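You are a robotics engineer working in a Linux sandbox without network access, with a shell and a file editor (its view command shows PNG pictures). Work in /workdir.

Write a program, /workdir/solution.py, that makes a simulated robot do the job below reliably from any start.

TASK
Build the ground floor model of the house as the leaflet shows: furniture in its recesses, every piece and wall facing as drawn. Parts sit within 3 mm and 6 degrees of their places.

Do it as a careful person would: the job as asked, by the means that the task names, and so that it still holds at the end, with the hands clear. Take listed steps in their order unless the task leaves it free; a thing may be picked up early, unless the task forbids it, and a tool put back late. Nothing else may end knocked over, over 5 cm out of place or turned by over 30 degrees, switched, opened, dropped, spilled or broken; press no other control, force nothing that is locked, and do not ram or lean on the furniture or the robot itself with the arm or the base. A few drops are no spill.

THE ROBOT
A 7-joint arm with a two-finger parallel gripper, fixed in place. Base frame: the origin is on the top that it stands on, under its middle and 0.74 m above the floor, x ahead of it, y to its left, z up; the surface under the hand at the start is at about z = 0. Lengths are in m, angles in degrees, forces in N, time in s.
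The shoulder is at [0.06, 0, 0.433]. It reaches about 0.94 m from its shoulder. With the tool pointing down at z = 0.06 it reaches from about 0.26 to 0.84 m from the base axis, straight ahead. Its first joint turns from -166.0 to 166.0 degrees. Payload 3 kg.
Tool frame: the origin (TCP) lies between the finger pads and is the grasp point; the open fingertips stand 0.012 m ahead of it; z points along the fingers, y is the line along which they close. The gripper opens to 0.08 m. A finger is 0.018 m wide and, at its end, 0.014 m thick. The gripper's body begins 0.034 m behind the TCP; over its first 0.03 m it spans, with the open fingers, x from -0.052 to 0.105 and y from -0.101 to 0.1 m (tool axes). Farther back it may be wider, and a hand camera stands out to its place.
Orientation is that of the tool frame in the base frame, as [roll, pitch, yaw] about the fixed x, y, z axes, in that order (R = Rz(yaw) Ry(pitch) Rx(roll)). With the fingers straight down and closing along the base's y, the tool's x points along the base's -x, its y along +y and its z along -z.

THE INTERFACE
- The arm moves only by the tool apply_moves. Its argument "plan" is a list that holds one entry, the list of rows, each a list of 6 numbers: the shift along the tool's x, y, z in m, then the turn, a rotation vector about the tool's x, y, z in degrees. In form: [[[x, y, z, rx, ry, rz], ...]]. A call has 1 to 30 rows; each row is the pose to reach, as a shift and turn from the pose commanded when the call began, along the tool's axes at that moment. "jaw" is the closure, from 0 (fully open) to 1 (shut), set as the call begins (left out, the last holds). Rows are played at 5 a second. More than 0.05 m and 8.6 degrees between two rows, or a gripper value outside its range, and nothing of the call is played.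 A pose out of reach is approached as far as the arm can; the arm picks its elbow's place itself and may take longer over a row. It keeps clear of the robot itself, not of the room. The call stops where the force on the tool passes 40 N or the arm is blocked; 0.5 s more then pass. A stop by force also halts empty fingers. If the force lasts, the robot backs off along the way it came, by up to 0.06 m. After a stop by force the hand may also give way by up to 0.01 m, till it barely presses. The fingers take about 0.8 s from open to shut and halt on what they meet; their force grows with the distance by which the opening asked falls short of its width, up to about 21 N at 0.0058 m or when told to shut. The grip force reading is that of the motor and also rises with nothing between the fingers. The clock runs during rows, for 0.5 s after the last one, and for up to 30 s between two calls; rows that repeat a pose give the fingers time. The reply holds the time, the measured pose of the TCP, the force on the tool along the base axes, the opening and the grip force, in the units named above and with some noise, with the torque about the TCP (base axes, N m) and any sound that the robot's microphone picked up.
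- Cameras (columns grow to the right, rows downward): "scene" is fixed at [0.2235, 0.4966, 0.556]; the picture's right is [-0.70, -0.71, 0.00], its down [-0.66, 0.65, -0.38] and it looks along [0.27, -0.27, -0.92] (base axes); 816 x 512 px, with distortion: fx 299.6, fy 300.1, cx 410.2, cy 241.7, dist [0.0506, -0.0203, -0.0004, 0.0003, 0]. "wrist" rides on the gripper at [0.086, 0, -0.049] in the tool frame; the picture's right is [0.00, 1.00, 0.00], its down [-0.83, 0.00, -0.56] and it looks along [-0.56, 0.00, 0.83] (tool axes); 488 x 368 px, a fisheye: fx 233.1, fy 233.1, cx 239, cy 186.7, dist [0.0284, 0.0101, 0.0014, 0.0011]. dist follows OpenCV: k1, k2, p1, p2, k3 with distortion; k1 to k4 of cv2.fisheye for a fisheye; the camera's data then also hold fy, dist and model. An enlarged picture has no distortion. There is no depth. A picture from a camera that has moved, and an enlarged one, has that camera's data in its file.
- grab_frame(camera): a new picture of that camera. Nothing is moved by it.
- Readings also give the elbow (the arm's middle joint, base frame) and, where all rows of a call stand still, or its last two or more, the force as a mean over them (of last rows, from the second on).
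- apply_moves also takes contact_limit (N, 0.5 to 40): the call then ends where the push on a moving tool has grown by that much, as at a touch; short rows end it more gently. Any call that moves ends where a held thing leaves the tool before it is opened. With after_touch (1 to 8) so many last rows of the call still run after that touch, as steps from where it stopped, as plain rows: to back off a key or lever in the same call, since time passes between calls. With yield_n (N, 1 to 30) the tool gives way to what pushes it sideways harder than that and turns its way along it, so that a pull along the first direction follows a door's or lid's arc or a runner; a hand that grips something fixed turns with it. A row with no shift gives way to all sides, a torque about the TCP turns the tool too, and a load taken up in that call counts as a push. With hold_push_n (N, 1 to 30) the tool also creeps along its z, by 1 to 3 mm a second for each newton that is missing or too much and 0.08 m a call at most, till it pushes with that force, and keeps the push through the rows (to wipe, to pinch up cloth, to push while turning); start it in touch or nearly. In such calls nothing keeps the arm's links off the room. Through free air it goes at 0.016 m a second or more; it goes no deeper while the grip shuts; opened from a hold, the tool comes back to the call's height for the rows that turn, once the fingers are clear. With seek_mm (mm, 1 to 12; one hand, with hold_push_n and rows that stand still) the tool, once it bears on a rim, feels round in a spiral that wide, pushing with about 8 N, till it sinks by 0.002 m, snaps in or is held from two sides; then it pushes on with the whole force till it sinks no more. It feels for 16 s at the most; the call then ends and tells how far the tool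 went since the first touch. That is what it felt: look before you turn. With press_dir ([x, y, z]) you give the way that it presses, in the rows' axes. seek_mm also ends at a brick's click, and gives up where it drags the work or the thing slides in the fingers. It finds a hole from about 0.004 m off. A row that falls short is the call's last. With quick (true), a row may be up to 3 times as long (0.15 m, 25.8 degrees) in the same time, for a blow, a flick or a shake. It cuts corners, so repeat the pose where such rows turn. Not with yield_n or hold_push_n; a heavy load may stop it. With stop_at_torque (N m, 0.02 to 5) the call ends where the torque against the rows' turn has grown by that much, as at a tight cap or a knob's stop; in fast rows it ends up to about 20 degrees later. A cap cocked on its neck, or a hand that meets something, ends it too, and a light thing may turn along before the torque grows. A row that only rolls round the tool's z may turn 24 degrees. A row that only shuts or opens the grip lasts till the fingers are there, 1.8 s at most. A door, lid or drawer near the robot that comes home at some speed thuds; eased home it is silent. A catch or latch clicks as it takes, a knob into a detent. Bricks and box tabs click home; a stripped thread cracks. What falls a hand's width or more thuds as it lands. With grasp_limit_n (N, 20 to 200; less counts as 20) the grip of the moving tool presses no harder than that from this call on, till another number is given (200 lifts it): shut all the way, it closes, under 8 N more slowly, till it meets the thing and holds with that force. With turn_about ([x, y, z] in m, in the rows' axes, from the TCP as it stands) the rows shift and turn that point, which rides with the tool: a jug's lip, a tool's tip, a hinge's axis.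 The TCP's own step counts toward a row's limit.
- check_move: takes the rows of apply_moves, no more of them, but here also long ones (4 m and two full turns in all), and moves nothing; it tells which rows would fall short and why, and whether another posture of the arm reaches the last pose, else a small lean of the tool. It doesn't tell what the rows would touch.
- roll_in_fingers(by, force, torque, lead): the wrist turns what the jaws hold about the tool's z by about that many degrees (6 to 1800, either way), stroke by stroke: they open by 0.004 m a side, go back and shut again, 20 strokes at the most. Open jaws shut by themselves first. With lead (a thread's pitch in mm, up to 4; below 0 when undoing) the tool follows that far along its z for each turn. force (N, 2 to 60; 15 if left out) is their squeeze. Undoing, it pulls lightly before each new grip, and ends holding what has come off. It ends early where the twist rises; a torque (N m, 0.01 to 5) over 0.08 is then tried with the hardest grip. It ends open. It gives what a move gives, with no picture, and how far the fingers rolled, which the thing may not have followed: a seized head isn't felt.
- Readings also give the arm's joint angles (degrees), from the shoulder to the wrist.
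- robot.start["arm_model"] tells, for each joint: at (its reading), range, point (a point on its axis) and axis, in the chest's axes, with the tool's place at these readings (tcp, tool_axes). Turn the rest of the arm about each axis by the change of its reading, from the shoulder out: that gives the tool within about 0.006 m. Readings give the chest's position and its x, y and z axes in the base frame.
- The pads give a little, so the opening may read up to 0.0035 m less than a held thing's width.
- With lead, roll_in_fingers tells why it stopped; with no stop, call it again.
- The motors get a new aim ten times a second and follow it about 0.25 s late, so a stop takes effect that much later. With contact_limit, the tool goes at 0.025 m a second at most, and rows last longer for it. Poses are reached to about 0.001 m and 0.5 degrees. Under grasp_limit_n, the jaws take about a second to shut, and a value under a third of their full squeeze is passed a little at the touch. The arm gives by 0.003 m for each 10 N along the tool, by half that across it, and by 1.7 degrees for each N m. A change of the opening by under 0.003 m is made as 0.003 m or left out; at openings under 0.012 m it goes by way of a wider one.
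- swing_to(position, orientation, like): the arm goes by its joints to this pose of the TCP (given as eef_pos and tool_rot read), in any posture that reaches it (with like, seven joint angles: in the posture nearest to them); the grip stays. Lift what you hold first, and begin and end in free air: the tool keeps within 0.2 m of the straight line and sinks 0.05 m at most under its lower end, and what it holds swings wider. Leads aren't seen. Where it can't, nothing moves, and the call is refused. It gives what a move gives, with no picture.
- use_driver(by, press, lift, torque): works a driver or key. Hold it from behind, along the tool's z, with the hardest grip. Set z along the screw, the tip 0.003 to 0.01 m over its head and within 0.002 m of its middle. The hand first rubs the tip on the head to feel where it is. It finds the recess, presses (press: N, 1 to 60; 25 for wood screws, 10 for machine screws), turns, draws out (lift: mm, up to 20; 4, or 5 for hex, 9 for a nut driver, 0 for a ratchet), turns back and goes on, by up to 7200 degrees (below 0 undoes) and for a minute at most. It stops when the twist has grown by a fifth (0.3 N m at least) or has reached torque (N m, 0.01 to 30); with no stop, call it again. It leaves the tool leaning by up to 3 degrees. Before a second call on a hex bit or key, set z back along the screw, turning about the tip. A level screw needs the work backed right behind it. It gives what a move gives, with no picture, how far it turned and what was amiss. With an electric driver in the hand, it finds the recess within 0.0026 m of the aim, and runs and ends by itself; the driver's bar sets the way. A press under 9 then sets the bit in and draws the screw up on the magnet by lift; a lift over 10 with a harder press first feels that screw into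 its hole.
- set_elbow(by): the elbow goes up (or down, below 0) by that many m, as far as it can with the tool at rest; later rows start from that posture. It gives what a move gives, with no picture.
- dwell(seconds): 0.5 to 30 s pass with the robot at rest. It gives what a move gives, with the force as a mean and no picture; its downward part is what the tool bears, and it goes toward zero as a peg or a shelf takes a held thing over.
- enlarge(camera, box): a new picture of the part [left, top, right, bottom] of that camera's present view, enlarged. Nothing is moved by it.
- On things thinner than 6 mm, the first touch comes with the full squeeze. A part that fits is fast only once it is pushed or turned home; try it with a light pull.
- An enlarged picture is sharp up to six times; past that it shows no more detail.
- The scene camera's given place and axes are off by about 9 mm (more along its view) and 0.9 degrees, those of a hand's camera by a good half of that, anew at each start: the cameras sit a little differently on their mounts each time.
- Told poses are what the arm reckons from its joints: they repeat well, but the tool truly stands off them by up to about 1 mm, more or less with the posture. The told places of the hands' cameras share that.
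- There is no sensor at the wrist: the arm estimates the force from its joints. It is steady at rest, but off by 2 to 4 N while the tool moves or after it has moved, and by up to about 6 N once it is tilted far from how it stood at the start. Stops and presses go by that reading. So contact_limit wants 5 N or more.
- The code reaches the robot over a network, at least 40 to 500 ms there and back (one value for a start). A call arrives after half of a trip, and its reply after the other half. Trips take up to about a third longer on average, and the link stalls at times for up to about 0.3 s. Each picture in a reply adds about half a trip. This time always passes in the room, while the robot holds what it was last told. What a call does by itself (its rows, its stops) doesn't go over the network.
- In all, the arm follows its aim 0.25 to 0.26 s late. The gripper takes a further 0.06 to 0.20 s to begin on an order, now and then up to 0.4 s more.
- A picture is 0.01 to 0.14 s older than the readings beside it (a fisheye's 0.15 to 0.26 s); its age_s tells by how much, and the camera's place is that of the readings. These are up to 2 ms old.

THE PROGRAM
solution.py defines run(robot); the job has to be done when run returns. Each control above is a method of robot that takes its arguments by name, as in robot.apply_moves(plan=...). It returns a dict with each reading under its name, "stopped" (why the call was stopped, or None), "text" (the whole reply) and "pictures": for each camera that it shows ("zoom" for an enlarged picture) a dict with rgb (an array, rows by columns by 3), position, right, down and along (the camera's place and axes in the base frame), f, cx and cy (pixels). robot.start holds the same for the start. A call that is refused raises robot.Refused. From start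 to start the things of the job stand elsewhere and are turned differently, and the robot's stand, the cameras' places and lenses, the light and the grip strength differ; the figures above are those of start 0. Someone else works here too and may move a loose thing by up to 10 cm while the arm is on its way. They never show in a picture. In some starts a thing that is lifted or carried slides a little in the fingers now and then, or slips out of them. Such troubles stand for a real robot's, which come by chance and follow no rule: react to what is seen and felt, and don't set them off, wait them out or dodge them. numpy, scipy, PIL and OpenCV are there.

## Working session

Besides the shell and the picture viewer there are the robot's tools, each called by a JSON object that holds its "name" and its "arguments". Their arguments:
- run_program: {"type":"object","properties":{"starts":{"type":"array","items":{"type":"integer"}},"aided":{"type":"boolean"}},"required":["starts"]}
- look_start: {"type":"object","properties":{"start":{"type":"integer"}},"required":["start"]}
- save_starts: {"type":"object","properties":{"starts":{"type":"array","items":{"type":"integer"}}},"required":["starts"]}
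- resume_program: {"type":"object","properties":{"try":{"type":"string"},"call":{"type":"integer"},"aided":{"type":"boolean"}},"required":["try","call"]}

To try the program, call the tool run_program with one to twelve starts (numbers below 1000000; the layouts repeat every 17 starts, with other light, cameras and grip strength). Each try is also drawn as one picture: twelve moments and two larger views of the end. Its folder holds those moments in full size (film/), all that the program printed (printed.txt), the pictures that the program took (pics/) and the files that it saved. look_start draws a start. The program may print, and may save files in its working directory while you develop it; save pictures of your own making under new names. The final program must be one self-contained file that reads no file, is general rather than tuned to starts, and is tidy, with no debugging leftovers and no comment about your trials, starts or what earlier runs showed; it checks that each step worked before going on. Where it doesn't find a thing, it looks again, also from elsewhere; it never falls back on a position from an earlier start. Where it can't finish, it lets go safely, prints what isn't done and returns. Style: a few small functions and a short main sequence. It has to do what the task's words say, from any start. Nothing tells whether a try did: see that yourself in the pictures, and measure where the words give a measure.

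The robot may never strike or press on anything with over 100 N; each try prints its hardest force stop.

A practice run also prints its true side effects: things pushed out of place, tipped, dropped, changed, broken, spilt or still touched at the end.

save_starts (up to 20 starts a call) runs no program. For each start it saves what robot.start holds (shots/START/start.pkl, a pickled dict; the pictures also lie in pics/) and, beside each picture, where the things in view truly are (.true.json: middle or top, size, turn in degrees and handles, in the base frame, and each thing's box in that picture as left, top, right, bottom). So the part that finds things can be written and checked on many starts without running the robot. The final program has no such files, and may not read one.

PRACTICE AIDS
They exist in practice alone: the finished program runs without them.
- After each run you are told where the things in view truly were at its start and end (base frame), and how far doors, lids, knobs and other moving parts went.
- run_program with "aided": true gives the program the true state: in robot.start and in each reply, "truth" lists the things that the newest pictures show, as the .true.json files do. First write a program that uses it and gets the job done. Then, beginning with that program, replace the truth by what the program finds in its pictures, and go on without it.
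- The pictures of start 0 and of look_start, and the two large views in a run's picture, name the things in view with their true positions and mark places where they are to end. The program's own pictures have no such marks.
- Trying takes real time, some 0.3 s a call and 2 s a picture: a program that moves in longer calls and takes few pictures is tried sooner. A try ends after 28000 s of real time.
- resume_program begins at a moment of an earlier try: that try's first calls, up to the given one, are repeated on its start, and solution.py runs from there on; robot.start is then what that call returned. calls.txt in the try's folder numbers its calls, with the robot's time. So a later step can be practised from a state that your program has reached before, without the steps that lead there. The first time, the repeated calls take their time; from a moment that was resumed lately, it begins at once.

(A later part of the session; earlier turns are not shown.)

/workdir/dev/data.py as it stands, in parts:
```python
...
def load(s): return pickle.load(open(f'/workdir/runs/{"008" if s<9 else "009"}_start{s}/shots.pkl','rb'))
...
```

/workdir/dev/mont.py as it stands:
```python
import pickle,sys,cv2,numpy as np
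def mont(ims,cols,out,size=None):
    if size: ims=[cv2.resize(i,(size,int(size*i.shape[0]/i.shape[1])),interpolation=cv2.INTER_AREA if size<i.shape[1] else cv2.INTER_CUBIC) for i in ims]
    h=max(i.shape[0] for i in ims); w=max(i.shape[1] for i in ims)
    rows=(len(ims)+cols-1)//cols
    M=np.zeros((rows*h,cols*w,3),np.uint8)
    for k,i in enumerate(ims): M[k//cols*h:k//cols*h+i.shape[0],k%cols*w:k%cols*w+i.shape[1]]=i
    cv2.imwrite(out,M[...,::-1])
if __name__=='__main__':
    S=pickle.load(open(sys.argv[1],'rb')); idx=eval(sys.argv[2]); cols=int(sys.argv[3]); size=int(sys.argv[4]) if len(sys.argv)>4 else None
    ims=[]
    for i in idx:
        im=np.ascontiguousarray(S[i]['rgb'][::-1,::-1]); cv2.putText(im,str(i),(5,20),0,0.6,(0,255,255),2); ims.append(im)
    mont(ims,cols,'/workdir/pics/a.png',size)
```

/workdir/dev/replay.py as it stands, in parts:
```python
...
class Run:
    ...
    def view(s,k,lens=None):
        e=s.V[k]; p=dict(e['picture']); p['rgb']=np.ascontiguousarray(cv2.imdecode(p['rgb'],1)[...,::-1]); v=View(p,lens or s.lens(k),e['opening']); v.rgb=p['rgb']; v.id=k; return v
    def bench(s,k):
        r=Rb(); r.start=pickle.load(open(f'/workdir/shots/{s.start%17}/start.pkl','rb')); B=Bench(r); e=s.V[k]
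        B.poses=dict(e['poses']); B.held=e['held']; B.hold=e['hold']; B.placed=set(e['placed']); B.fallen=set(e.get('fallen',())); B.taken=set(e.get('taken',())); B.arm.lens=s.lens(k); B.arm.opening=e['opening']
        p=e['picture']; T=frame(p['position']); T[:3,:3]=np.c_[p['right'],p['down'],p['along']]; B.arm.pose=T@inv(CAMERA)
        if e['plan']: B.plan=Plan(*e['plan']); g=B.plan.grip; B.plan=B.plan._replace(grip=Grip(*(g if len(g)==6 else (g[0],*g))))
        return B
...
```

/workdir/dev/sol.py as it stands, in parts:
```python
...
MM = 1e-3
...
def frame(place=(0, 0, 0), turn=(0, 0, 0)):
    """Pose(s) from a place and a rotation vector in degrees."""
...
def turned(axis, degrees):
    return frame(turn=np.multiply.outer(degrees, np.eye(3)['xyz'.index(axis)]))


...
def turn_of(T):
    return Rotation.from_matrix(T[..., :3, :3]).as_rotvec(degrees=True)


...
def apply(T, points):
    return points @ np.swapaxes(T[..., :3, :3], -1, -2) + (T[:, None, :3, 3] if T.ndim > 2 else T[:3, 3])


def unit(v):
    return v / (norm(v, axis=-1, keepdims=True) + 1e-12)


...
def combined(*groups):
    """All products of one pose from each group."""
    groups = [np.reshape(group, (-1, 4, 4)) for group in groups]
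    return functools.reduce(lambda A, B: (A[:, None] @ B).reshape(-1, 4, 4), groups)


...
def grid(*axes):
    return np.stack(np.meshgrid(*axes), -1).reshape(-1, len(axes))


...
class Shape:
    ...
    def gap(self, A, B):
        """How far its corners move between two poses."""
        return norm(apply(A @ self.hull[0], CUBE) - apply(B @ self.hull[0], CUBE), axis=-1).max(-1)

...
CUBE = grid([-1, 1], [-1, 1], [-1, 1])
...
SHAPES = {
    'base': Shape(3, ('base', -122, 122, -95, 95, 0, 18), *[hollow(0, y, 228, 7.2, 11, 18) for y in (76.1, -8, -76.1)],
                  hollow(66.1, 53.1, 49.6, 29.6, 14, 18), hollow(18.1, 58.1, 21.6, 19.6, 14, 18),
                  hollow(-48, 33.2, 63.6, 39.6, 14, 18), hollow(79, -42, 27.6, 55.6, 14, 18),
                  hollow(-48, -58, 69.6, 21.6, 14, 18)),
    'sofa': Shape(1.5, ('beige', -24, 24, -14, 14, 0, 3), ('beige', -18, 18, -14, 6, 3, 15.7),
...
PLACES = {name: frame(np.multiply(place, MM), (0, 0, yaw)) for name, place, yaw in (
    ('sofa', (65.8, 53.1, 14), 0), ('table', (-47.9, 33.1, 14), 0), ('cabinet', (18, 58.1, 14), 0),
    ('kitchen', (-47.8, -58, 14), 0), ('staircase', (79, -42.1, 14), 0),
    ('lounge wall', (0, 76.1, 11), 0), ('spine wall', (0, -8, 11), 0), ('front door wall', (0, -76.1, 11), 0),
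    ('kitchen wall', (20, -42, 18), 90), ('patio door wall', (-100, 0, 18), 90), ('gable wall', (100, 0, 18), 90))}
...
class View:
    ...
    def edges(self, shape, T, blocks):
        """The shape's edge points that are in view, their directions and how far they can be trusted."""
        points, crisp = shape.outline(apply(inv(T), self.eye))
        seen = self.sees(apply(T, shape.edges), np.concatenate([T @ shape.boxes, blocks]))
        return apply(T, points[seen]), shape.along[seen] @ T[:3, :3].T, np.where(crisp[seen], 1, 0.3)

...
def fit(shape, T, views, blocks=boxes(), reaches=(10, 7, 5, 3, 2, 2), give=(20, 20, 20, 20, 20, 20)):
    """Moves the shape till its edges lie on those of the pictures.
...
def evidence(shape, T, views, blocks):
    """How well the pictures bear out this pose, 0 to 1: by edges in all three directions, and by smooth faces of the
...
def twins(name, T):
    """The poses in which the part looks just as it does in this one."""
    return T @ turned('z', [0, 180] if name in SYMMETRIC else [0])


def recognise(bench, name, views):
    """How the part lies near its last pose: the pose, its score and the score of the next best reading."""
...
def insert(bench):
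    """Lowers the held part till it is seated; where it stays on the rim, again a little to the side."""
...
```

View /workdir/pics/a.png

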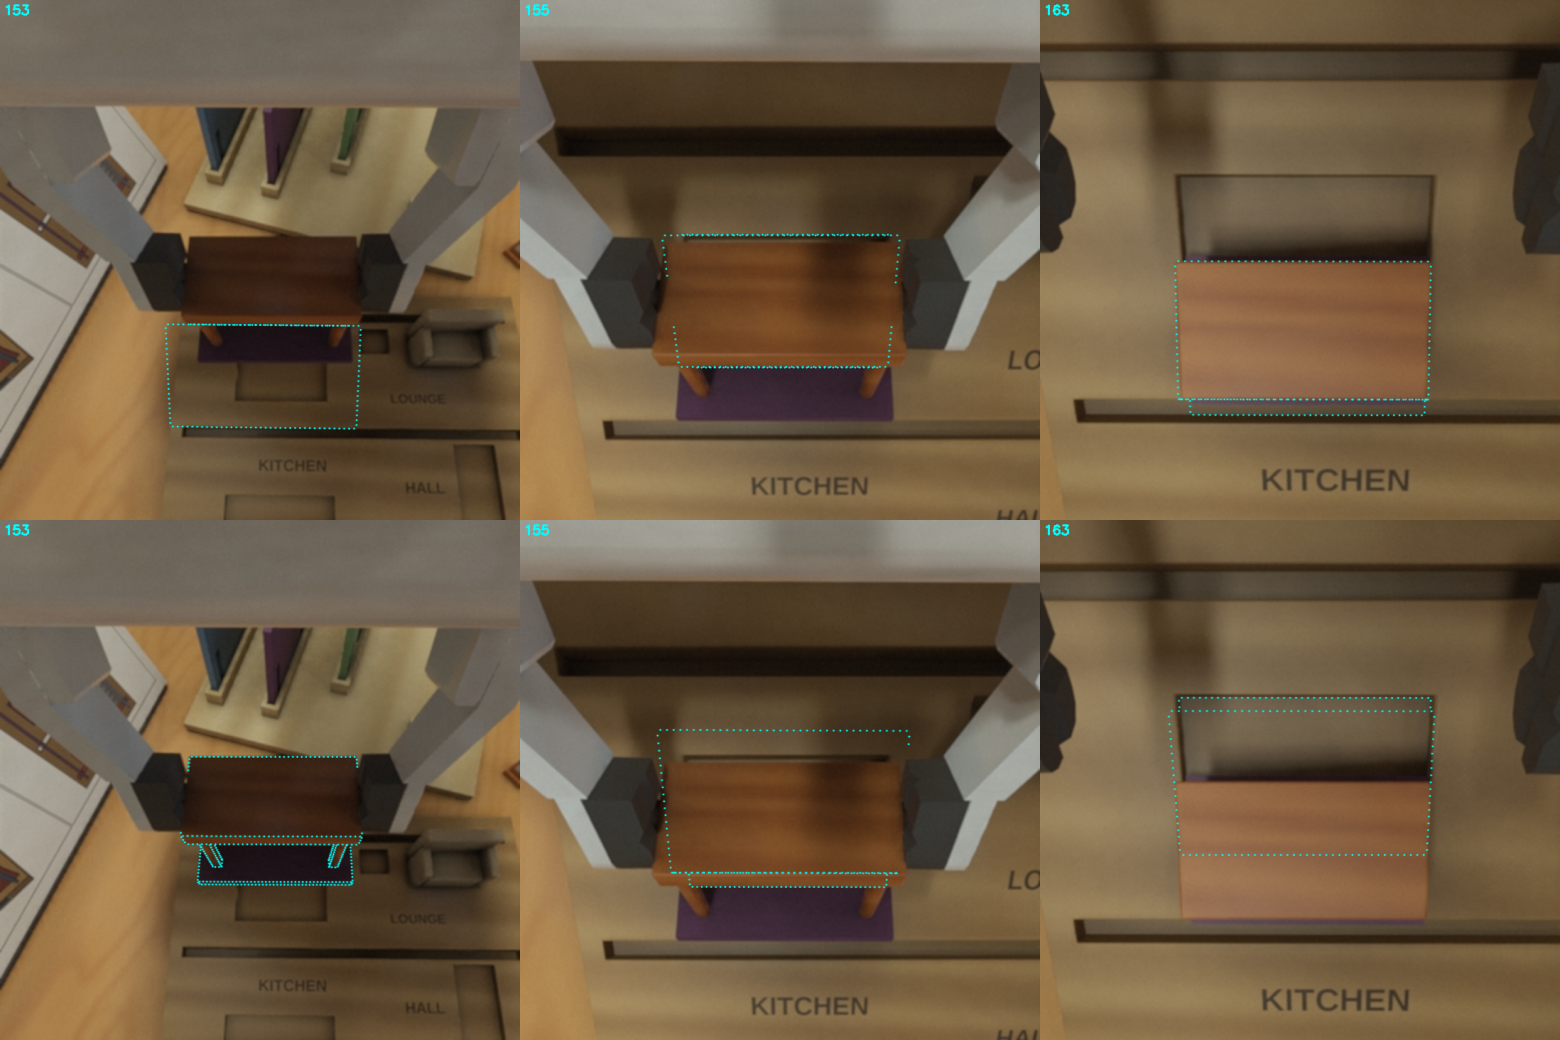

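```bash
cd /workdir && ls runs/*/log.pkl | tr '\n' ' '; cat /tmp/fh.py; cat dev/data.py; grep -h "fit best fit_held" runs/02[3-9]*/log.txt | head -40
```

```text
runs/011_start10/log.pkl runs/015_start10/log.pkl runs/015_start3/log.pkl runs/016_start0/log.pkl runs/016_start10/log.pkl runs/016_start3/log.pkl runs/016_start5/log.pkl runs/017_start0/log.pkl runs/017_start10/log.pkl runs/017_start3/log.pkl runs/018_start18/log.pkl runs/018_start24/log.pkl runs/018_start25/log.pkl runs/018_start29/log.pkl runs/018_start47/log.pkl runs/020_start19/log.pkl runs/020_start21/log.pkl runs/020_start23/log.pkl runs/020_start26/log.pkl runs/020_start28/log.pkl runs/020_start41/log.pkl runs/021_start31/log.pkl runs/021_start32/log.pkl runs/021_start34/log.pkl runs/021_start39/log.pkl runs/022_start44/log.pkl runs/022_start45/log.pkl runs/022_start50/log.pkl runs/022_start54/log.pkl runs/022_start57/log.pkl runs/023_start55/log.pkl runs/023_start58/log.pkl runs/023_start60/log.pkl runs/024_start1/log.pkl runs/024_start15/log.pkl runs/024_start2/log.pkl runs/024_start3/log.pkl runs/024_start5/log.pkl runs/024_start8/log.pkl runs/025_start12/log.pkl runs/025_start14/log.pkl runs/025_start16/log.pkl runs/025_start3/log.pkl runs/025_start6/log.pkl runs/025_start9/log.pkl import sys,re,time; sys.path.insert(0,'/workdir/dev')
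from replay import *
pivots=turned('y',[-24,-16,-10,-5,0,5,10,16,24]); slides=combined(frame(grid([-5,0,5],[0],[0,5,10,15])*MM),pivots)
cases=[]
for d in sorted(glob.glob('runs/02[2-5]*')):
    try: R=Run(d[5:])
    except Exception: continue
    for k,e in enumerate(R.V[:-1]):
        if e['held'] and R.V[k+1]['held']==e['held'] and R.V[k-1]['held']!=e['held'] and e['plan'] and e['plan'][3]: cases.append((d[5:],k))
    del R
rng=np.random.default_rng(1); cases=sorted([cases[i] for i in rng.permutation(len(cases))[:120]])[int(sys.argv[1])::2]
out=[]; last=None; rng=np.random.default_rng(int(sys.argv[1]))
for name,k in cases:
    if name!=last: R=Run(name); last=name
    B=R.bench(k); v=R.view(k); shape=SHAPES[B.held]; tool=B.arm.pose; good=tool@R.V[k+1]['hold']; true_hold=B.hold
    across=abs(B.hold[1,:3])>.7; give=np.r_[1,1,1,np.where(across,1,.3)]; loose=np.r_[np.where(across,1,3),np.where(across,3,.3)]
    how=[v],B.blocks(B.held),(14,10,7,5,3,2,2); res=[]
    lever=(inv(tool)@good@frame(shape.middle))[0,3]
    down=tool[:3,:3].T@[0,0,-1]*[1,0,1]
    S=frame(unit(down)*rng.uniform(3,12)*MM)@turned('y',-np.sign(lever)*rng.uniform(0,12)*(abs(lever)>.01))
    for hold in (true_hold,inv(S)@true_hold):
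        T0=tool@hold; first=fit(shape,T0,*how,give); z0=apply(T0,shape.middle)[2]
        rec=lambda f:(f[1],shape.gap(f[0],good)*1000,(apply(f[0],shape.middle)[2]-z0)*1000)
        res.append((rec(first),[[rec(fit(shape,g,*how,gv)) for g in tool@slides@hold] for gv in (3*give,loose)]))
    out.append((name,k,B.held,res)); pickle.dump(out,open(f'/tmp/fh{sys.argv[1]}.pkl','wb'))
import pickle,sys,cv2,time,numpy as np
sys.path.insert(0,'/workdir/dev')
from mont import mont
def load(s): return pickle.load(open(f'/workdir/runs/{"008" if s<9 else "009"}_start{s}/shots.pkl','rb'))
def flip(im,text=''):
    im=np.ascontiguousarray(im[::-1,::-1]); cv2.putText(im,str(text),(5,20),0,0.6,(0,255,255),2); return im
from sol import *
def views_of(D,lens):
    V=[]
    for p in D['shots']:
        v=View(p,lens,p['opening']); v.rgb=p['rgb']; v.tag=p['tag']; V.append(v)
    return V
def overlay(v,bodies,scale=1.5,blocks=boxes(),text=''):
    im=cv2.resize(v.rgb,None,fx=scale,fy=scale,interpolation=cv2.INTER_CUBIC)
    al=np.concatenate([blocks]+[T@s.boxes for s,T in bodies])
    for shape,T in bodies:
        for u in v.pixels(v.edges(shape,T,al)[0]):
            cv2.circle(im,tuple(((u+.5)*scale*16-8).astype(int)),12,(0,255,255),-1,cv2.LINE_AA,4)
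    return flip(im,text)
def diff(A,B,mid=(0,0,0)):
    d=inv(A@frame(mid))@B@frame(mid); return np.r_[d[:3,3]*1000,turn_of(d)].round(2)
np.set_printoptions(suppress=True,linewidth=200,precision=3)
    fit best fit_held sofa v [25] q 0.67 [ 0.3 -0.3  1.1 -0.3  0.  -0.3]
    fit best fit_held sofa v [23] q 0.67 [ 1.5  0.   0.2 -0.  11.7 -0. ]
    fit best fit_held sofa v [24] q 0.67 [-3.5  0.3 -1.   1.2  1.3  0. ]
    fit best fit_held gable wall v [133] q 0.64 [ 31.2   0.   -3.5  -0.5 -25.2   0.1]
    fit best fit_held gable wall v [134] q 0.66 [ 3.9  0.8  3.1  1.  -2.2  0.1]
    fit best fit_held kitchen v [40] q 0.76 [-5.9  1.4  0.1  0.3 -2.9 -0. ]
    fit best fit_held patio door wall v [115] q 0.62 [ 0.1 -4.6 -0.1  0.3 -0.4  0.3]
    fit best fit_held sofa v [23] q 0.61 [-3.6 -0.4  4.8 -0.2  3.8 -0.1]
    fit best fit_held table v [32] q 0.82 [ -0.4  -5.2   0.5 -17.7   0.7   0.7]
    fit best fit_held cabinet v [32] q 0.79 [-8.  -0.4  0.8 -0.4  3.5  0.1]
    fit best fit_held sofa v [32] q 0.66 [ 0.3  0.8  4.2  0.3 -0.1  0.1]
    fit best fit_held spine wall v [62] q 0.74 [-0.3  0.2 14.8 -1.1 -1.8 -0. ]
    fit best fit_held sofa v [25] q 0.72 [ 0.1 -0.7  3.1 -1.1  0.6 -0.2]
    fit best fit_held kitchen wall v [76] q 0.84 [ 0.3 -1.4  5.3 -1.2  0.2  0. ]
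```

```bash
cd /workdir && cat > /tmp/fh2.py <<'E'
import sys,re,time; sys.path.insert(0,'/workdir/dev')
from replay import *
pivots=turned('y',[-24,-16,-10,-5,0,5,10,16,24]); slides=combined(frame(grid([-5,0,5],[0],[0,5,10,15])*MM),pivots)
cases=[]
for d in sorted(glob.glob('runs/02[2-5]*')):
    try: R=Run(d[5:])
    except Exception: continue
    for k,e in enumerate(R.V[:-1]):
        if e['held'] and R.V[k+1]['held']==e['held'] and R.V[k-1]['held']!=e['held'] and e['plan']: cases.append((d[5:],k))
    del R
print(len(cases))
rng=np.random.default_rng(1); cases=sorted([cases[i] for i in rng.permutation(len(cases))[:200]])[int(sys.argv[1])::2]
out=[]; last=None; rng=np.random.default_rng(int(sys.argv[1]))
for name,k in cases:
    if name!=last: R=Run(name); last=name
    B=R.bench(k); v=R.view(k); shape=SHAPES[B.held]; tool=B.arm.pose; good=tool@R.V[k+1]['hold']; true_hold=B.hold
    across=abs(B.hold[1,:3])>.7; give=np.r_[1,1,1,np.where(across,1,.3)]
    blocks=B.blocks(B.held); how=[v],blocks,(14,10,7,5,3,2,2); res=[]
    lever=(inv(tool)@good@frame(shape.middle))[0,3]
    down=tool[:3,:3].T@[0,0,-1]*[1,0,1]
    S=frame(unit(down)*rng.uniform(3,12)*MM)@turned('y',-np.sign(lever)*rng.uniform(0,12)*(abs(lever)>.01))
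    for hold in (true_hold,inv(S)@true_hold):
        T0=tool@hold; first=fit(shape,T0,*how,give)
        rec=lambda f:(f[1],shape.gap(f[0],good)*1000,evidence(shape,f[0],[v],blocks),len(v.edges(shape,f[0],blocks)[0]),shape.gap(f[0],T0)*1000)
        F=sorted([fit(shape,g,*how,3*give) for g in tool@slides@hold],key=lambda f:-f[1])
        keep=[]
        for f in F:
            if len(keep)<25 and all(shape.gap(f[0],g[0])>.0007 for g in keep): keep.append(f)
        res.append((rec(first),[rec(f) for f in keep]))
    out.append((name,k,B.held,B.plan.final,res)); pickle.dump(out,open(f'/tmp/fh2_{sys.argv[1]}.pkl','wb'))
E
export OMP_NUM_THREADS=1 OPENBLAS_NUM_THREADS=1; (timeout 570 python3 /tmp/fh2.py 0 & timeout 570 python3 /tmp/fh2.py 1; wait); python3 -c "
import pickle
print([len(pickle.load(open(f'/tmp/fh2_{i}.pkl','rb'))) for i in (0,1)])"
```

```text
259
259
[100, 100]
```

```bash
cd /workdir && cat > /tmp/fh3.py <<'E'
import pickle,numpy as np
D=sum([pickle.load(open(f'/tmp/fh2_{i}.pkl','rb')) for i in (0,1)],[])
# rec: q,gap,ev,n,moved
def cur(first,F):
    if first[0]<.62:
        s=max(F,key=lambda f:f[0])
        if s[0]>first[0]+.06: return s
    return first
def mk(key,thr,margin,top=25):
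    def r(first,F):
        if first[0]<thr:
            s=max(F[:top],key=key)
            if key(s)>key(first)*margin: return s
        return first
    return r
rules={'cur':cur}
for kn,key in (('ev',lambda f:f[2]),('ev*q',lambda f:f[2]*f[0]),('q*sqrt n',lambda f:f[0]*f[3]**.5),('ev*q*n^.3',lambda f:f[2]*f[0]*f[3]**.3)):
    for thr in (.62,.7,1):
        for m in (1.05,1.15,1.3): rules[f'{kn} {thr} {m}']=mk(key,thr,m)
for n,r in rules.items():
    g=np.array([[r(*d[4][j])[1] for j in (0,1)] for d in D])
    print('%-22s'%n,'true prior: >1.5mm %d >3mm %d >8mm %d'%tuple((g[:,0]>t).sum() for t in (1.5,3,8)),'  slid prior: >1.5 %d >3 %d >8 %d'%tuple((g[:,1]>t).sum() for t in (1.5,3,8)))
import collections
E=collections.defaultdict(list)
for d in D: E[d[2]].append(d[4][0][0])
for k,v in E.items(): v=np.array(v); print('%-16s'%k,len(v),'q',np.percentile(v[:,0],[0,10,50]).round(2),'ev',np.percentile(v[:,2],[0,10,50]).round(2))
E
python3 /tmp/fh3.py
```

```text
cur                    true prior: >1.5mm 4 >3mm 2 >8mm 2   slid prior: >1.5 91 >3 64 >8 35
ev 0.62 1.05           true prior: >1.5mm 5 >3mm 3 >8mm 2   slid prior: >1.5 87 >3 61 >8 34
ev 0.62 1.15           true prior: >1.5mm 4 >3mm 2 >8mm 2   slid prior: >1.5 87 >3 61 >8 34
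ev 0.62 1.3            true prior: >1.5mm 5 >3mm 2 >8mm 2   slid prior: >1.5 87 >3 61 >8 34
ev 0.7 1.05            true prior: >1.5mm 14 >3mm 11 >8mm 8   slid prior: >1.5 81 >3 54 >8 28
ev 0.7 1.15            true prior: >1.5mm 7 >3mm 5 >8mm 4   slid prior: >1.5 81 >3 54 >8 28
ev 0.7 1.3             true prior: >1.5mm 5 >3mm 2 >8mm 2   slid prior: >1.5 84 >3 55 >8 28
ev 1 1.05              true prior: >1.5mm 52 >3mm 35 >8mm 18   slid prior: >1.5 78 >3 48 >8 20
ev 1 1.15              true prior: >1.5mm 16 >3mm 14 >8mm 9   slid prior: >1.5 78 >3 48 >8 20
ev 1 1.3               true prior: >1.5mm 8 >3mm 5 >8mm 4   slid prior: >1.5 82 >3 51 >8 21
ev*q 0.62 1.05         true prior: >1.5mm 6 >3mm 3 >8mm 2   slid prior: >1.5 83 >3 52 >8 31
ev*q 0.62 1.15         true prior: >1.5mm 4 >3mm 2 >8mm 2   slid prior: >1.5 82 >3 51 >8 31
ev*q 0.62 1.3          true prior: >1.5mm 4 >3mm 2 >8mm 2   slid prior: >1.5 82 >3 51 >8 31
ev*q 0.7 1.05          true prior: >1.5mm 14 >3mm 9 >8mm 5   slid prior: >1.5 76 >3 45 >8 24
ev*q 0.7 1.15          true prior: >1.5mm 10 >3mm 8 >8mm 5   slid prior: >1.5 75 >3 44 >8 24
ev*q 0.7 1.3           true prior: >1.5mm 6 >3mm 4 >8mm 4   slid prior: >1.5 75 >3 44 >8 24
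ev*q 1 1.05            true prior: >1.5mm 55 >3mm 35 >8mm 12   slid prior: >1.5 71 >3 38 >8 15
ev*q 1 1.15            true prior: >1.5mm 23 >3mm 20 >8mm 7   slid prior: >1.5 70 >3 37 >8 15
ev*q 1 1.3             true prior: >1.5mm 12 >3mm 10 >8mm 6   slid prior: >1.5 70 >3 37 >8 15
q*sqrt n 0.62 1.05     true prior: >1.5mm 6 >3mm 4 >8mm 3   slid prior: >1.5 97 >3 73 >8 39
q*sqrt n 0.62 1.15     true prior: >1.5mm 5 >3mm 4 >8mm 3   slid prior: >1.5 96 >3 72 >8 39
q*sqrt n 0.62 1.3      true prior: >1.5mm 6 >3mm 4 >8mm 3   slid prior: >1.5 97 >3 72 >8 40
q*sqrt n 0.7 1.05      true prior: >1.5mm 17 >3mm 15 >8mm 9   slid prior: >1.5 89 >3 65 >8 33
q*sqrt n 0.7 1.15      true prior: >1.5mm 10 >3mm 9 >8mm 7   slid prior: >1.5 90 >3 64 >8 33
q*sqrt n 0.7 1.3       true prior: >1.5mm 7 >3mm 5 >8mm 4   slid prior: >1.5 94 >3 69 >8 36
q*sqrt n 1 1.05        true prior: >1.5mm 49 >3mm 45 >8mm 21   slid prior: >1.5 84 >3 59 >8 24
q*sqrt n 1 1.15        true prior: >1.5mm 28 >3mm 26 >8mm 16   slid prior: >1.5 85 >3 58 >8 25
q*sqrt n 1 1.3         true prior: >1.5mm 10 >3mm 7 >8mm 5   slid prior: >1.5 93 >3 68 >8 34
ev*q*n^.3 0.62 1.05    true prior: >1.5mm 6 >3mm 3 >8mm 2   slid prior: >1.5 84 >3 57 >8 32
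ev*q*n^.3 0.62 1.15    true prior: >1.5mm 4 >3mm 2 >8mm 2   slid prior: >1.5 83 >3 56 >8 32
ev*q*n^.3 0.62 1.3     true prior: >1.5mm 4 >3mm 2 >8mm 2   slid prior: >1.5 83 >3 56 >8 32
ev*q*n^.3 0.7 1.05     true prior: >1.5mm 15 >3mm 11 >8mm 7   slid prior: >1.5 76 >3 50 >8 26
ev*q*n^.3 0.7 1.15     true prior: >1.5mm 10 >3mm 8 >8mm 5   slid prior: >1.5 75 >3 49 >8 26
ev*q*n^.3 0.7 1.3      true prior: >1.5mm 6 >3mm 4 >8mm 3   slid prior: >1.5 75 >3 49 >8 26
ev*q*n^.3 1 1.05       true prior: >1.5mm 54 >3mm 37 >8mm 14   slid prior: >1.5 71 >3 43 >8 17
ev*q*n^.3 1 1.15       true prior: >1.5mm 32 >3mm 28 >8mm 12   slid prior: >1.5 70 >3 42 >8 17
ev*q*n^.3 1 1.3        true prior: >1.5mm 14 >3mm 12 >8mm 6   slid prior: >1.5 70 >3 42 >8 17
table            18 q [0.54 0.63 0.69] ev [0.29 0.3  0.34]
staircase        17 q [0.69 0.71 0.76] ev [0.24 0.33 0.4 ]
spine wall       20 q [0.56 0.65 0.79] ev [0.26 0.31 0.4 ]
kitchen wall     16 q [0.54 0.63 0.74] ev [0.31 0.37 0.48]
kitchen          17 q [0.45 0.69 0.75] ev [0.37 0.38 0.46]
gable wall       16 q [0.34 0.71 0.79] ev [0.11 0.23 0.44]
cabinet          18 q [0.67 0.71 0.76] ev [0.33 0.4  0.46]
patio door wall  23 q [0.61 0.67 0.77] ev [0.25 0.34 0.4 ]
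front door wall  19 q [0.67 0.69 0.76] ev [0.26 0.27 0.34]
lounge wall      19 q [0.68 0.71 0.77] ev [0.19 0.24 0.32]
sofa             17 q [0.47 0.57 0.67] ev [0.22 0.24 0.4 ]
```

```bash
cd /workdir && cat >> /tmp/fh3.py <<'E'
print()
r=rules['ev*q 1 1.15']
for d in D:
    f,F=d[4][0]; s=r(f,F)
    if s[1]>1.5: print(d[0],d[1],d[2],d[3],'first',np.round(f,2),'chosen',np.round(s,2))
E
python3 /tmp/fh3.py | sed -n '/^$/,$p'
```

```text
022_start44 42 staircase True first [7.20e-01 1.00e-02 5.80e-01 1.54e+02 7.60e-01] chosen [  0.78   1.72   0.64 154.     2.4 ]
022_start44 55 spine wall True first [7.60e-01 2.00e-01 3.20e-01 2.67e+02 2.11e+00] chosen [  0.83   4.48   0.39 257.     4.39]
022_start45 139 gable wall False first [ 0.69  0.08  0.19 76.    1.22] chosen [ 0.87 11.49  0.23 76.   11.94]
023_start55 46 lounge wall True first [  0.79   0.15   0.3  138.     0.49] chosen [  0.82   6.11   0.33 190.     6.41]
023_start60 63 front door wall True first [  0.73   0.53   0.4  355.     1.43] chosen [  0.83   5.52   0.42 348.     6.99]
024_start1 65 lounge wall False first [7.40e-01 8.00e-02 3.40e-01 2.09e+02 1.34e+00] chosen [  0.78   6.2    0.42 226.     5.64]
024_start1 132 patio door wall False first [8.10e-01 3.00e-02 4.00e-01 2.80e+02 1.29e+00] chosen [  0.94  20.26   0.62 308.    19.94]
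024_start15 39 cabinet True first [  0.74   2.33   0.47 158.     1.48] chosen [  0.74   2.33   0.47 158.     1.48]
024_start15 133 gable wall False first [3.400e-01 6.073e+01 1.100e-01 1.450e+02 1.380e+00] chosen [  0.7    1.77   0.5  119.    62.82]
024_start2 40 kitchen True first [  0.45  11.16   0.37 239.     0.75] chosen [  0.67   8.65   0.56 109.     3.26]
024_start2 125 lounge wall True first [7.50e-01 1.40e-01 1.90e-01 3.12e+02 1.08e+00] chosen [8.30e-01 6.98e+00 2.30e-01 3.10e+02 7.99e+00]
025_start16 71 spine wall True first [6.60e-01 2.30e-01 3.50e-01 2.44e+02 7.40e-01] chosen [  0.69   6.99   0.38 242.     7.15]
025_start16 96 front door wall True first [6.70e-01 1.50e-01 2.70e-01 3.12e+02 1.24e+00] chosen [  0.77  58.56   0.3  268.    57.35]
025_start3 74 spine wall True first [7.10e-01 2.00e-02 4.20e-01 1.88e+02 1.85e+00] chosen [  0.78   3.01   0.48 194.     4.84]
025_start9 69 front door wall True first [7.60e-01 4.00e-02 3.20e-01 1.84e+02 3.88e+00] chosen [  0.83   6.4    0.45 180.    10.27]
022_start44 48 lounge wall True first [  0.7    0.57   0.29 237.     0.84] chosen [  0.73   7.31   0.35 260.     6.17]
022_start45 114 front door wall True first [  0.71   1.05   0.3  160.     0.93] chosen [  0.68   7.52   0.36 168.     7.25]
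022_start45 132 patio door wall True first [  0.71   0.19   0.34 122.     1.03] chosen [  0.79   8.07   0.42 140.     8.8 ]
024_start1 78 spine wall True first [6.50e-01 1.60e-01 2.60e-01 3.24e+02 1.54e+00] chosen [  0.73  57.26   0.31 279.    55.85]
024_start3 54 lounge wall True first [7.20e-01 8.00e-02 2.90e-01 1.58e+02 2.88e+00] chosen [  0.8    7.13   0.36 164.     8.05]
024_start5 74 front door wall False first [8.40e-01 6.00e-02 3.40e-01 1.30e+02 1.23e+00] chosen [  0.9    4.46   0.38 324.     4.47]
025_start12 31 cabinet False first [6.70e-01 3.00e-02 3.30e-01 8.80e+01 1.92e+00] chosen [ 0.79  3.88  0.35 96.    2.  ]
025_start16 62 spine wall True first [  0.56  12.62   0.31 259.     1.16] chosen [  0.64  26.38   0.37 275.    12.88]
```

```bash
cd /workdir && cat > /tmp/se2.py <<'E'
import sys,re,copy; sys.path.insert(0,'/workdir/dev')
from replay import *
def measure(bench,name,views):
    shape,T=SHAPES[name],bench.poses[name]; base=bench.poses['base']; blocks=bench.blocks(name)
    base=fit(SHAPES['base'],base,views,bench.blocks('base'),(7,5,3,2,2),(3,3,.5,.1,.1,1))[0]
    T1,q=fit(shape,T,views,blocks,(10,7,5,3,2,2),(2,)*6)
    corners=apply(shape.hull[0],CUBE)
    def rec(T,q):
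        off=inv(twins(name,base@PLACES[name]))@T; off=off[norm(turn_of(off),axis=1).argmin()]
        return np.r_[q,evidence(shape,T,views,blocks),off[:3,3]*1000,turn_of(off),sum(len(v.edges(shape,T,blocks)[0]) for v in views)]
    t=time.process_time()
    G=T@frame(grid(*[np.array([-21,-14,-7,-3,0,3,7,14,21])*MM]*2,[.003]))
    riv=[rec(*fit(shape,g,views,blocks,(10,7,5,3,2,2),(3,3,2,5,5,3))) for g in G]
    t1=time.process_time()
    P,sc,_=recognise(bench,name,views); r=rec(*fit(shape,P,views,blocks,(2,2),(.1,)*6))
    return rec(T1,q),np.array(riv),r,t1-t,time.process_time()-t1
if __name__=='__main__':
  out=[]
  for d in sorted(glob.glob('runs/02[3-5]*'))[int(sys.argv[1])::2]:
    R=Run(d[5:])
    for m in re.finditer(r'fit best is_seated (.*) v \[(.*)\] q.*\n(?:  seated (\w+))?',R.text):
        name,ids=m[1],[int(i) for i in m[2].split(',')]
        B=R.bench(ids[-1])
        if name not in B.poses or 'wall' in name: continue
        if norm(B.poses[name][:3,3]-(B.poses['base']@PLACES[name])[:3,3])>.02: continue
        views=[R.view(i) for i in ids]
        out.append((d[5:],name,ids,m[3],len(B.placed),measure(B,name,views)))
        pickle.dump(out,open(f'/tmp/se2_{sys.argv[1]}.pkl','wb'))
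E
export OMP_NUM_THREADS=1 OPENBLAS_NUM_THREADS=1; (timeout 570 python3 /tmp/se2.py 0 & timeout 570 python3 /tmp/se2.py 1; wait); cat > /tmp/se3.py <<'E'
import pickle,numpy as np,collections
from numpy.linalg import norm
np.set_printoptions(suppress=True,linewidth=220,precision=2)
D=sum([pickle.load(open(f'/tmp/se2_{i}.pkl','rb')) for i in (0,1)],[])
print(len(D),np.mean([d[5][3:] for d in D],0))
E=collections.defaultdict(list)
for d in D:
    n,riv,r=d[5][:3]
    far=riv[(norm(riv[:,2:5],axis=1)>4)|(norm(riv[:,5:8],axis=1)>7)]
    best=far[(far[:,0]*far[:,1]).argmax()]
    rr=r[0]*r[1]/(n[0]*n[1]) if norm(r[2:5])>4 or norm(r[5:8])>7 else 0
    ratio=best[0]*best[1]/(n[0]*n[1])
    E[(d[1],len(d[2]),d[4]>8)].append((n[0],n[1],ratio,rr))
    if ratio>1.1 or rr>1.1 or d[3]!='True': print(d[:5],n,'|',best,'%.2f'%ratio,'|',r,'%.2f'%rr)
for k,v in sorted(E.items()): v=np.array(v); print(k,len(v),'q',np.percentile(v[:,0],[0,50]),'ev',np.percentile(v[:,1],[0,50]),'ratio',np.percentile(v[:,2],[50,100]),'rr',v[:,3].max().round(2))
E
python3 /tmp/se3.py
```

```text
246 [3.42 1.06]
('023_start60', 'cabinet', [35], 'True', 2) [  0.74   0.51  -1.4   -0.    -0.72  -0.29  -0.42   0.14 145.  ] | [  0.54   0.34  -3.29   0.03   2.86  -0.24   0.82   0.13 170.  ] 0.50 | [   0.76    0.55   -0.65    0.03    0.27   -0.67   -0.34 -179.83  150.  ] 1.11
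('024_start15', 'sofa', [138, 139], 'True', 10) [  0.46   0.18   0.97   0.82  -2.52   0.07  -0.16  -0.6  597.  ] | [  0.42   0.16  -0.72  -4.08   3.18   0.11  -3.42  -2.96 589.  ] 0.82 | [  0.51   0.22   0.46   0.29  29.45   3.25 176.94   0.16 485.  ] 1.34
('024_start15', 'staircase', [138, 139], 'True', 10) [  0.41   0.12   0.2    0.19   0.46   0.39  -0.97  -0.05 744.  ] | [  0.35   0.1   -6.26 -10.31   2.66   3.7   -4.58  -1.11 728.  ] 0.74 | [   0.48    0.14   13.73   16.92   66.26 -127.01  -94.91   48.62  809.  ] 1.44
('024_start3', 'sofa', [59, 60], 'True', 6) [  0.7    0.25   1.86  -0.75   0.6   -0.34  -2.6   -1.23 536.  ] | [  0.61   0.22   1.84   3.77   1.11   7.69  -2.79  -0.12 536.  ] 0.80 | [   0.77    0.3     0.86    0.14   27.73 -157.4     0.84   -3.24  376.  ] 1.35
('024_start8', 'sofa', [73, 74], 'False', 6) [  0.72   0.22   0.27   0.58   2.6    3.2   -1.11  -0.46 537.  ] | [  0.62   0.21   0.29   1.34   7.22  -6.2   -1.66  -0.9  528.  ] 0.83 | [  0.73   0.24   0.31   1.05   2.28   4.45  -1.06  -0.32 535.  ] 0.00
('025_start3', 'cabinet', [35], 'True', 2) [  0.72   0.56  -0.76   0.09   1.03  -0.12   0.02  -0.26 170.  ] | [  0.57   0.4    2.38   0.07   3.29  -0.06   1.41   0.35 187.  ] 0.57 | [  0.76   0.6    0.09   0.06   0.85  -0.99   0.26 179.82 172.  ] 1.14
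('025_start3', 'sofa', [57, 58], 'True', 5) [  0.52   0.22   0.12   0.4    1.55   0.87  -0.59   2.73 632.  ] | [  0.53   0.21  -3.8   -1.67   4.4   -1.31  -6.59  -0.13 622.  ] 0.97 | [  0.55   0.27   3.37   2.35   4.9    6.95  -8.85  -1.58 728.  ] 1.30
('024_start2', 'kitchen', [42], 'False', 3) [  0.72   0.51   6.3   -0.15   2.47   0.59  -3.32  -0.54 273.  ] | [  0.72   0.5    6.37  -0.12   2.46   0.64  -3.2   -0.59 274.  ] 0.98 | [  0.77   0.54   6.88  -0.18   2.69   0.51  -3.66  -0.53 273.  ] 1.14
('024_start2', 'kitchen', [43, 44], 'False', 3) [  0.36   0.13   0.16   0.45   1.1    0.26  -1.62   0.93 827.  ] | [  0.63   0.43   8.93  -0.64   3.44  -0.    -4.04  -0.6  891.  ] 5.63 | [  0.63   0.43   8.92  -0.66   3.44  -0.04  -4.03  -0.61 890.  ] 5.64
('024_start2', 'sofa', [64, 65], 'True', 5) [  0.61   0.2    0.69   1.02   0.72   2.49  -0.05  -0.96 345.  ] | [  0.61   0.2    3.82   1.     2.68   2.97  -6.45  -1.99 337.  ] 0.96 | [  0.68   0.22  -1.13   0.88   4.44   4.56   2.75  -1.11 352.  ] 1.19
('024_start2', 'sofa', [117, 118], 'True', 9) [  0.61   0.13   0.47  -1.17   0.43  -0.86   0.06   0.26 512.  ] | [  0.56   0.17  -0.08  -0.11   3.25   9.42  -2.18   1.48 610.  ] 1.21 | [  0.44   0.22   2.42 -29.7   24.33  -5.27 153.33  87.83 519.  ] 1.21
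('024_start2', 'sofa', [181, 182], 'True', 11) [  0.63   0.14  -0.66  -0.89   0.71  -0.64   0.67  -0.39 456.  ] | [  0.48   0.19  -0.7   24.19   1.6    7.68  -4.23  -0.07 336.  ] 1.05 | [  0.48   0.2  -16.   -17.84  25.42 -48.75 -62.06 -86.35 601.  ] 1.13
('025_start12', 'cabinet', [38], 'True', 2) [  0.75   0.57   0.96  -0.09   1.18  -0.04   0.35   0.27 209.  ] | [  0.7    0.51   3.79  -0.09   1.74  -0.07  -2.44   0.25 198.  ] 0.85 | [   0.81    0.61    1.01   -0.12    1.34   -0.74   -0.14 -179.72  298.  ] 1.15
('025_start16', 'sofa', [28], 'False', 0) [  0.68   0.46  -1.21   0.05   2.63  -0.1   -0.21   0.26 333.  ] | [  0.55   0.36  -7.24   0.06   2.87  -0.08   0.99   0.12 331.  ] 0.62 | [  0.69   0.5   -0.88   0.06   2.59  -0.05   4.47   0.09 354.  ] 0.00
('cabinet', 1, False) 14 q [0.7 0.8] ev [0.48 0.53] ratio [0.49 0.85] rr 1.15
('cabinet', 2, False) 13 q [0.61 0.72] ev [0.19 0.26] ratio [0.63 0.93] rr 1.05
('cabinet', 2, True) 22 q [0.6  0.71] ev [0.15 0.26] ratio [0.68 1.04] rr 0.0
('kitchen', 1, False) 15 q [0.7  0.77] ev [0.42 0.54] ratio [0.33 0.98] rr 1.14
('kitchen', 2, False) 14 q [0.36 0.76] ev [0.13 0.38] ratio [0.61 5.63] rr 5.64
('kitchen', 2, True) 21 q [0.64 0.78] ev [0.23 0.27] ratio [0.57 0.94] rr 0.94
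('sofa', 1, False) 14 q [0.56 0.66] ev [0.31 0.46] ratio [0.5 0.9] rr 0.0
('sofa', 2, False) 16 q [0.52 0.68] ev [0.17 0.27] ratio [0.71 0.97] rr 1.35
('sofa', 2, True) 21 q [0.46 0.7 ] ev [0.13 0.23] ratio [0.75 1.21] rr 1.34
('staircase', 1, False) 14 q [0.74 0.8 ] ev [0.4  0.55] ratio [0.61 0.73] rr 0.99
('staircase', 2, False) 13 q [0.63 0.69] ev [0.28 0.37] ratio [0.62 1.01] rr 0.0
('staircase', 2, True) 21 q [0.41 0.7 ] ev [0.12 0.27] ratio [0.77 1.  ] rr 1.44
('table', 1, False) 14 q [0.6  0.73] ev [0.41 0.5 ] ratio [0.42 0.73] rr 0.0
('table', 2, False) 13 q [0.66 0.73] ev [0.23 0.33] ratio [0.49 0.95] rr 0.0
('table', 2, True) 21 q [0.65 0.74] ev [0.21 0.29] ratio [0.55 0.99] rr 0.0
```

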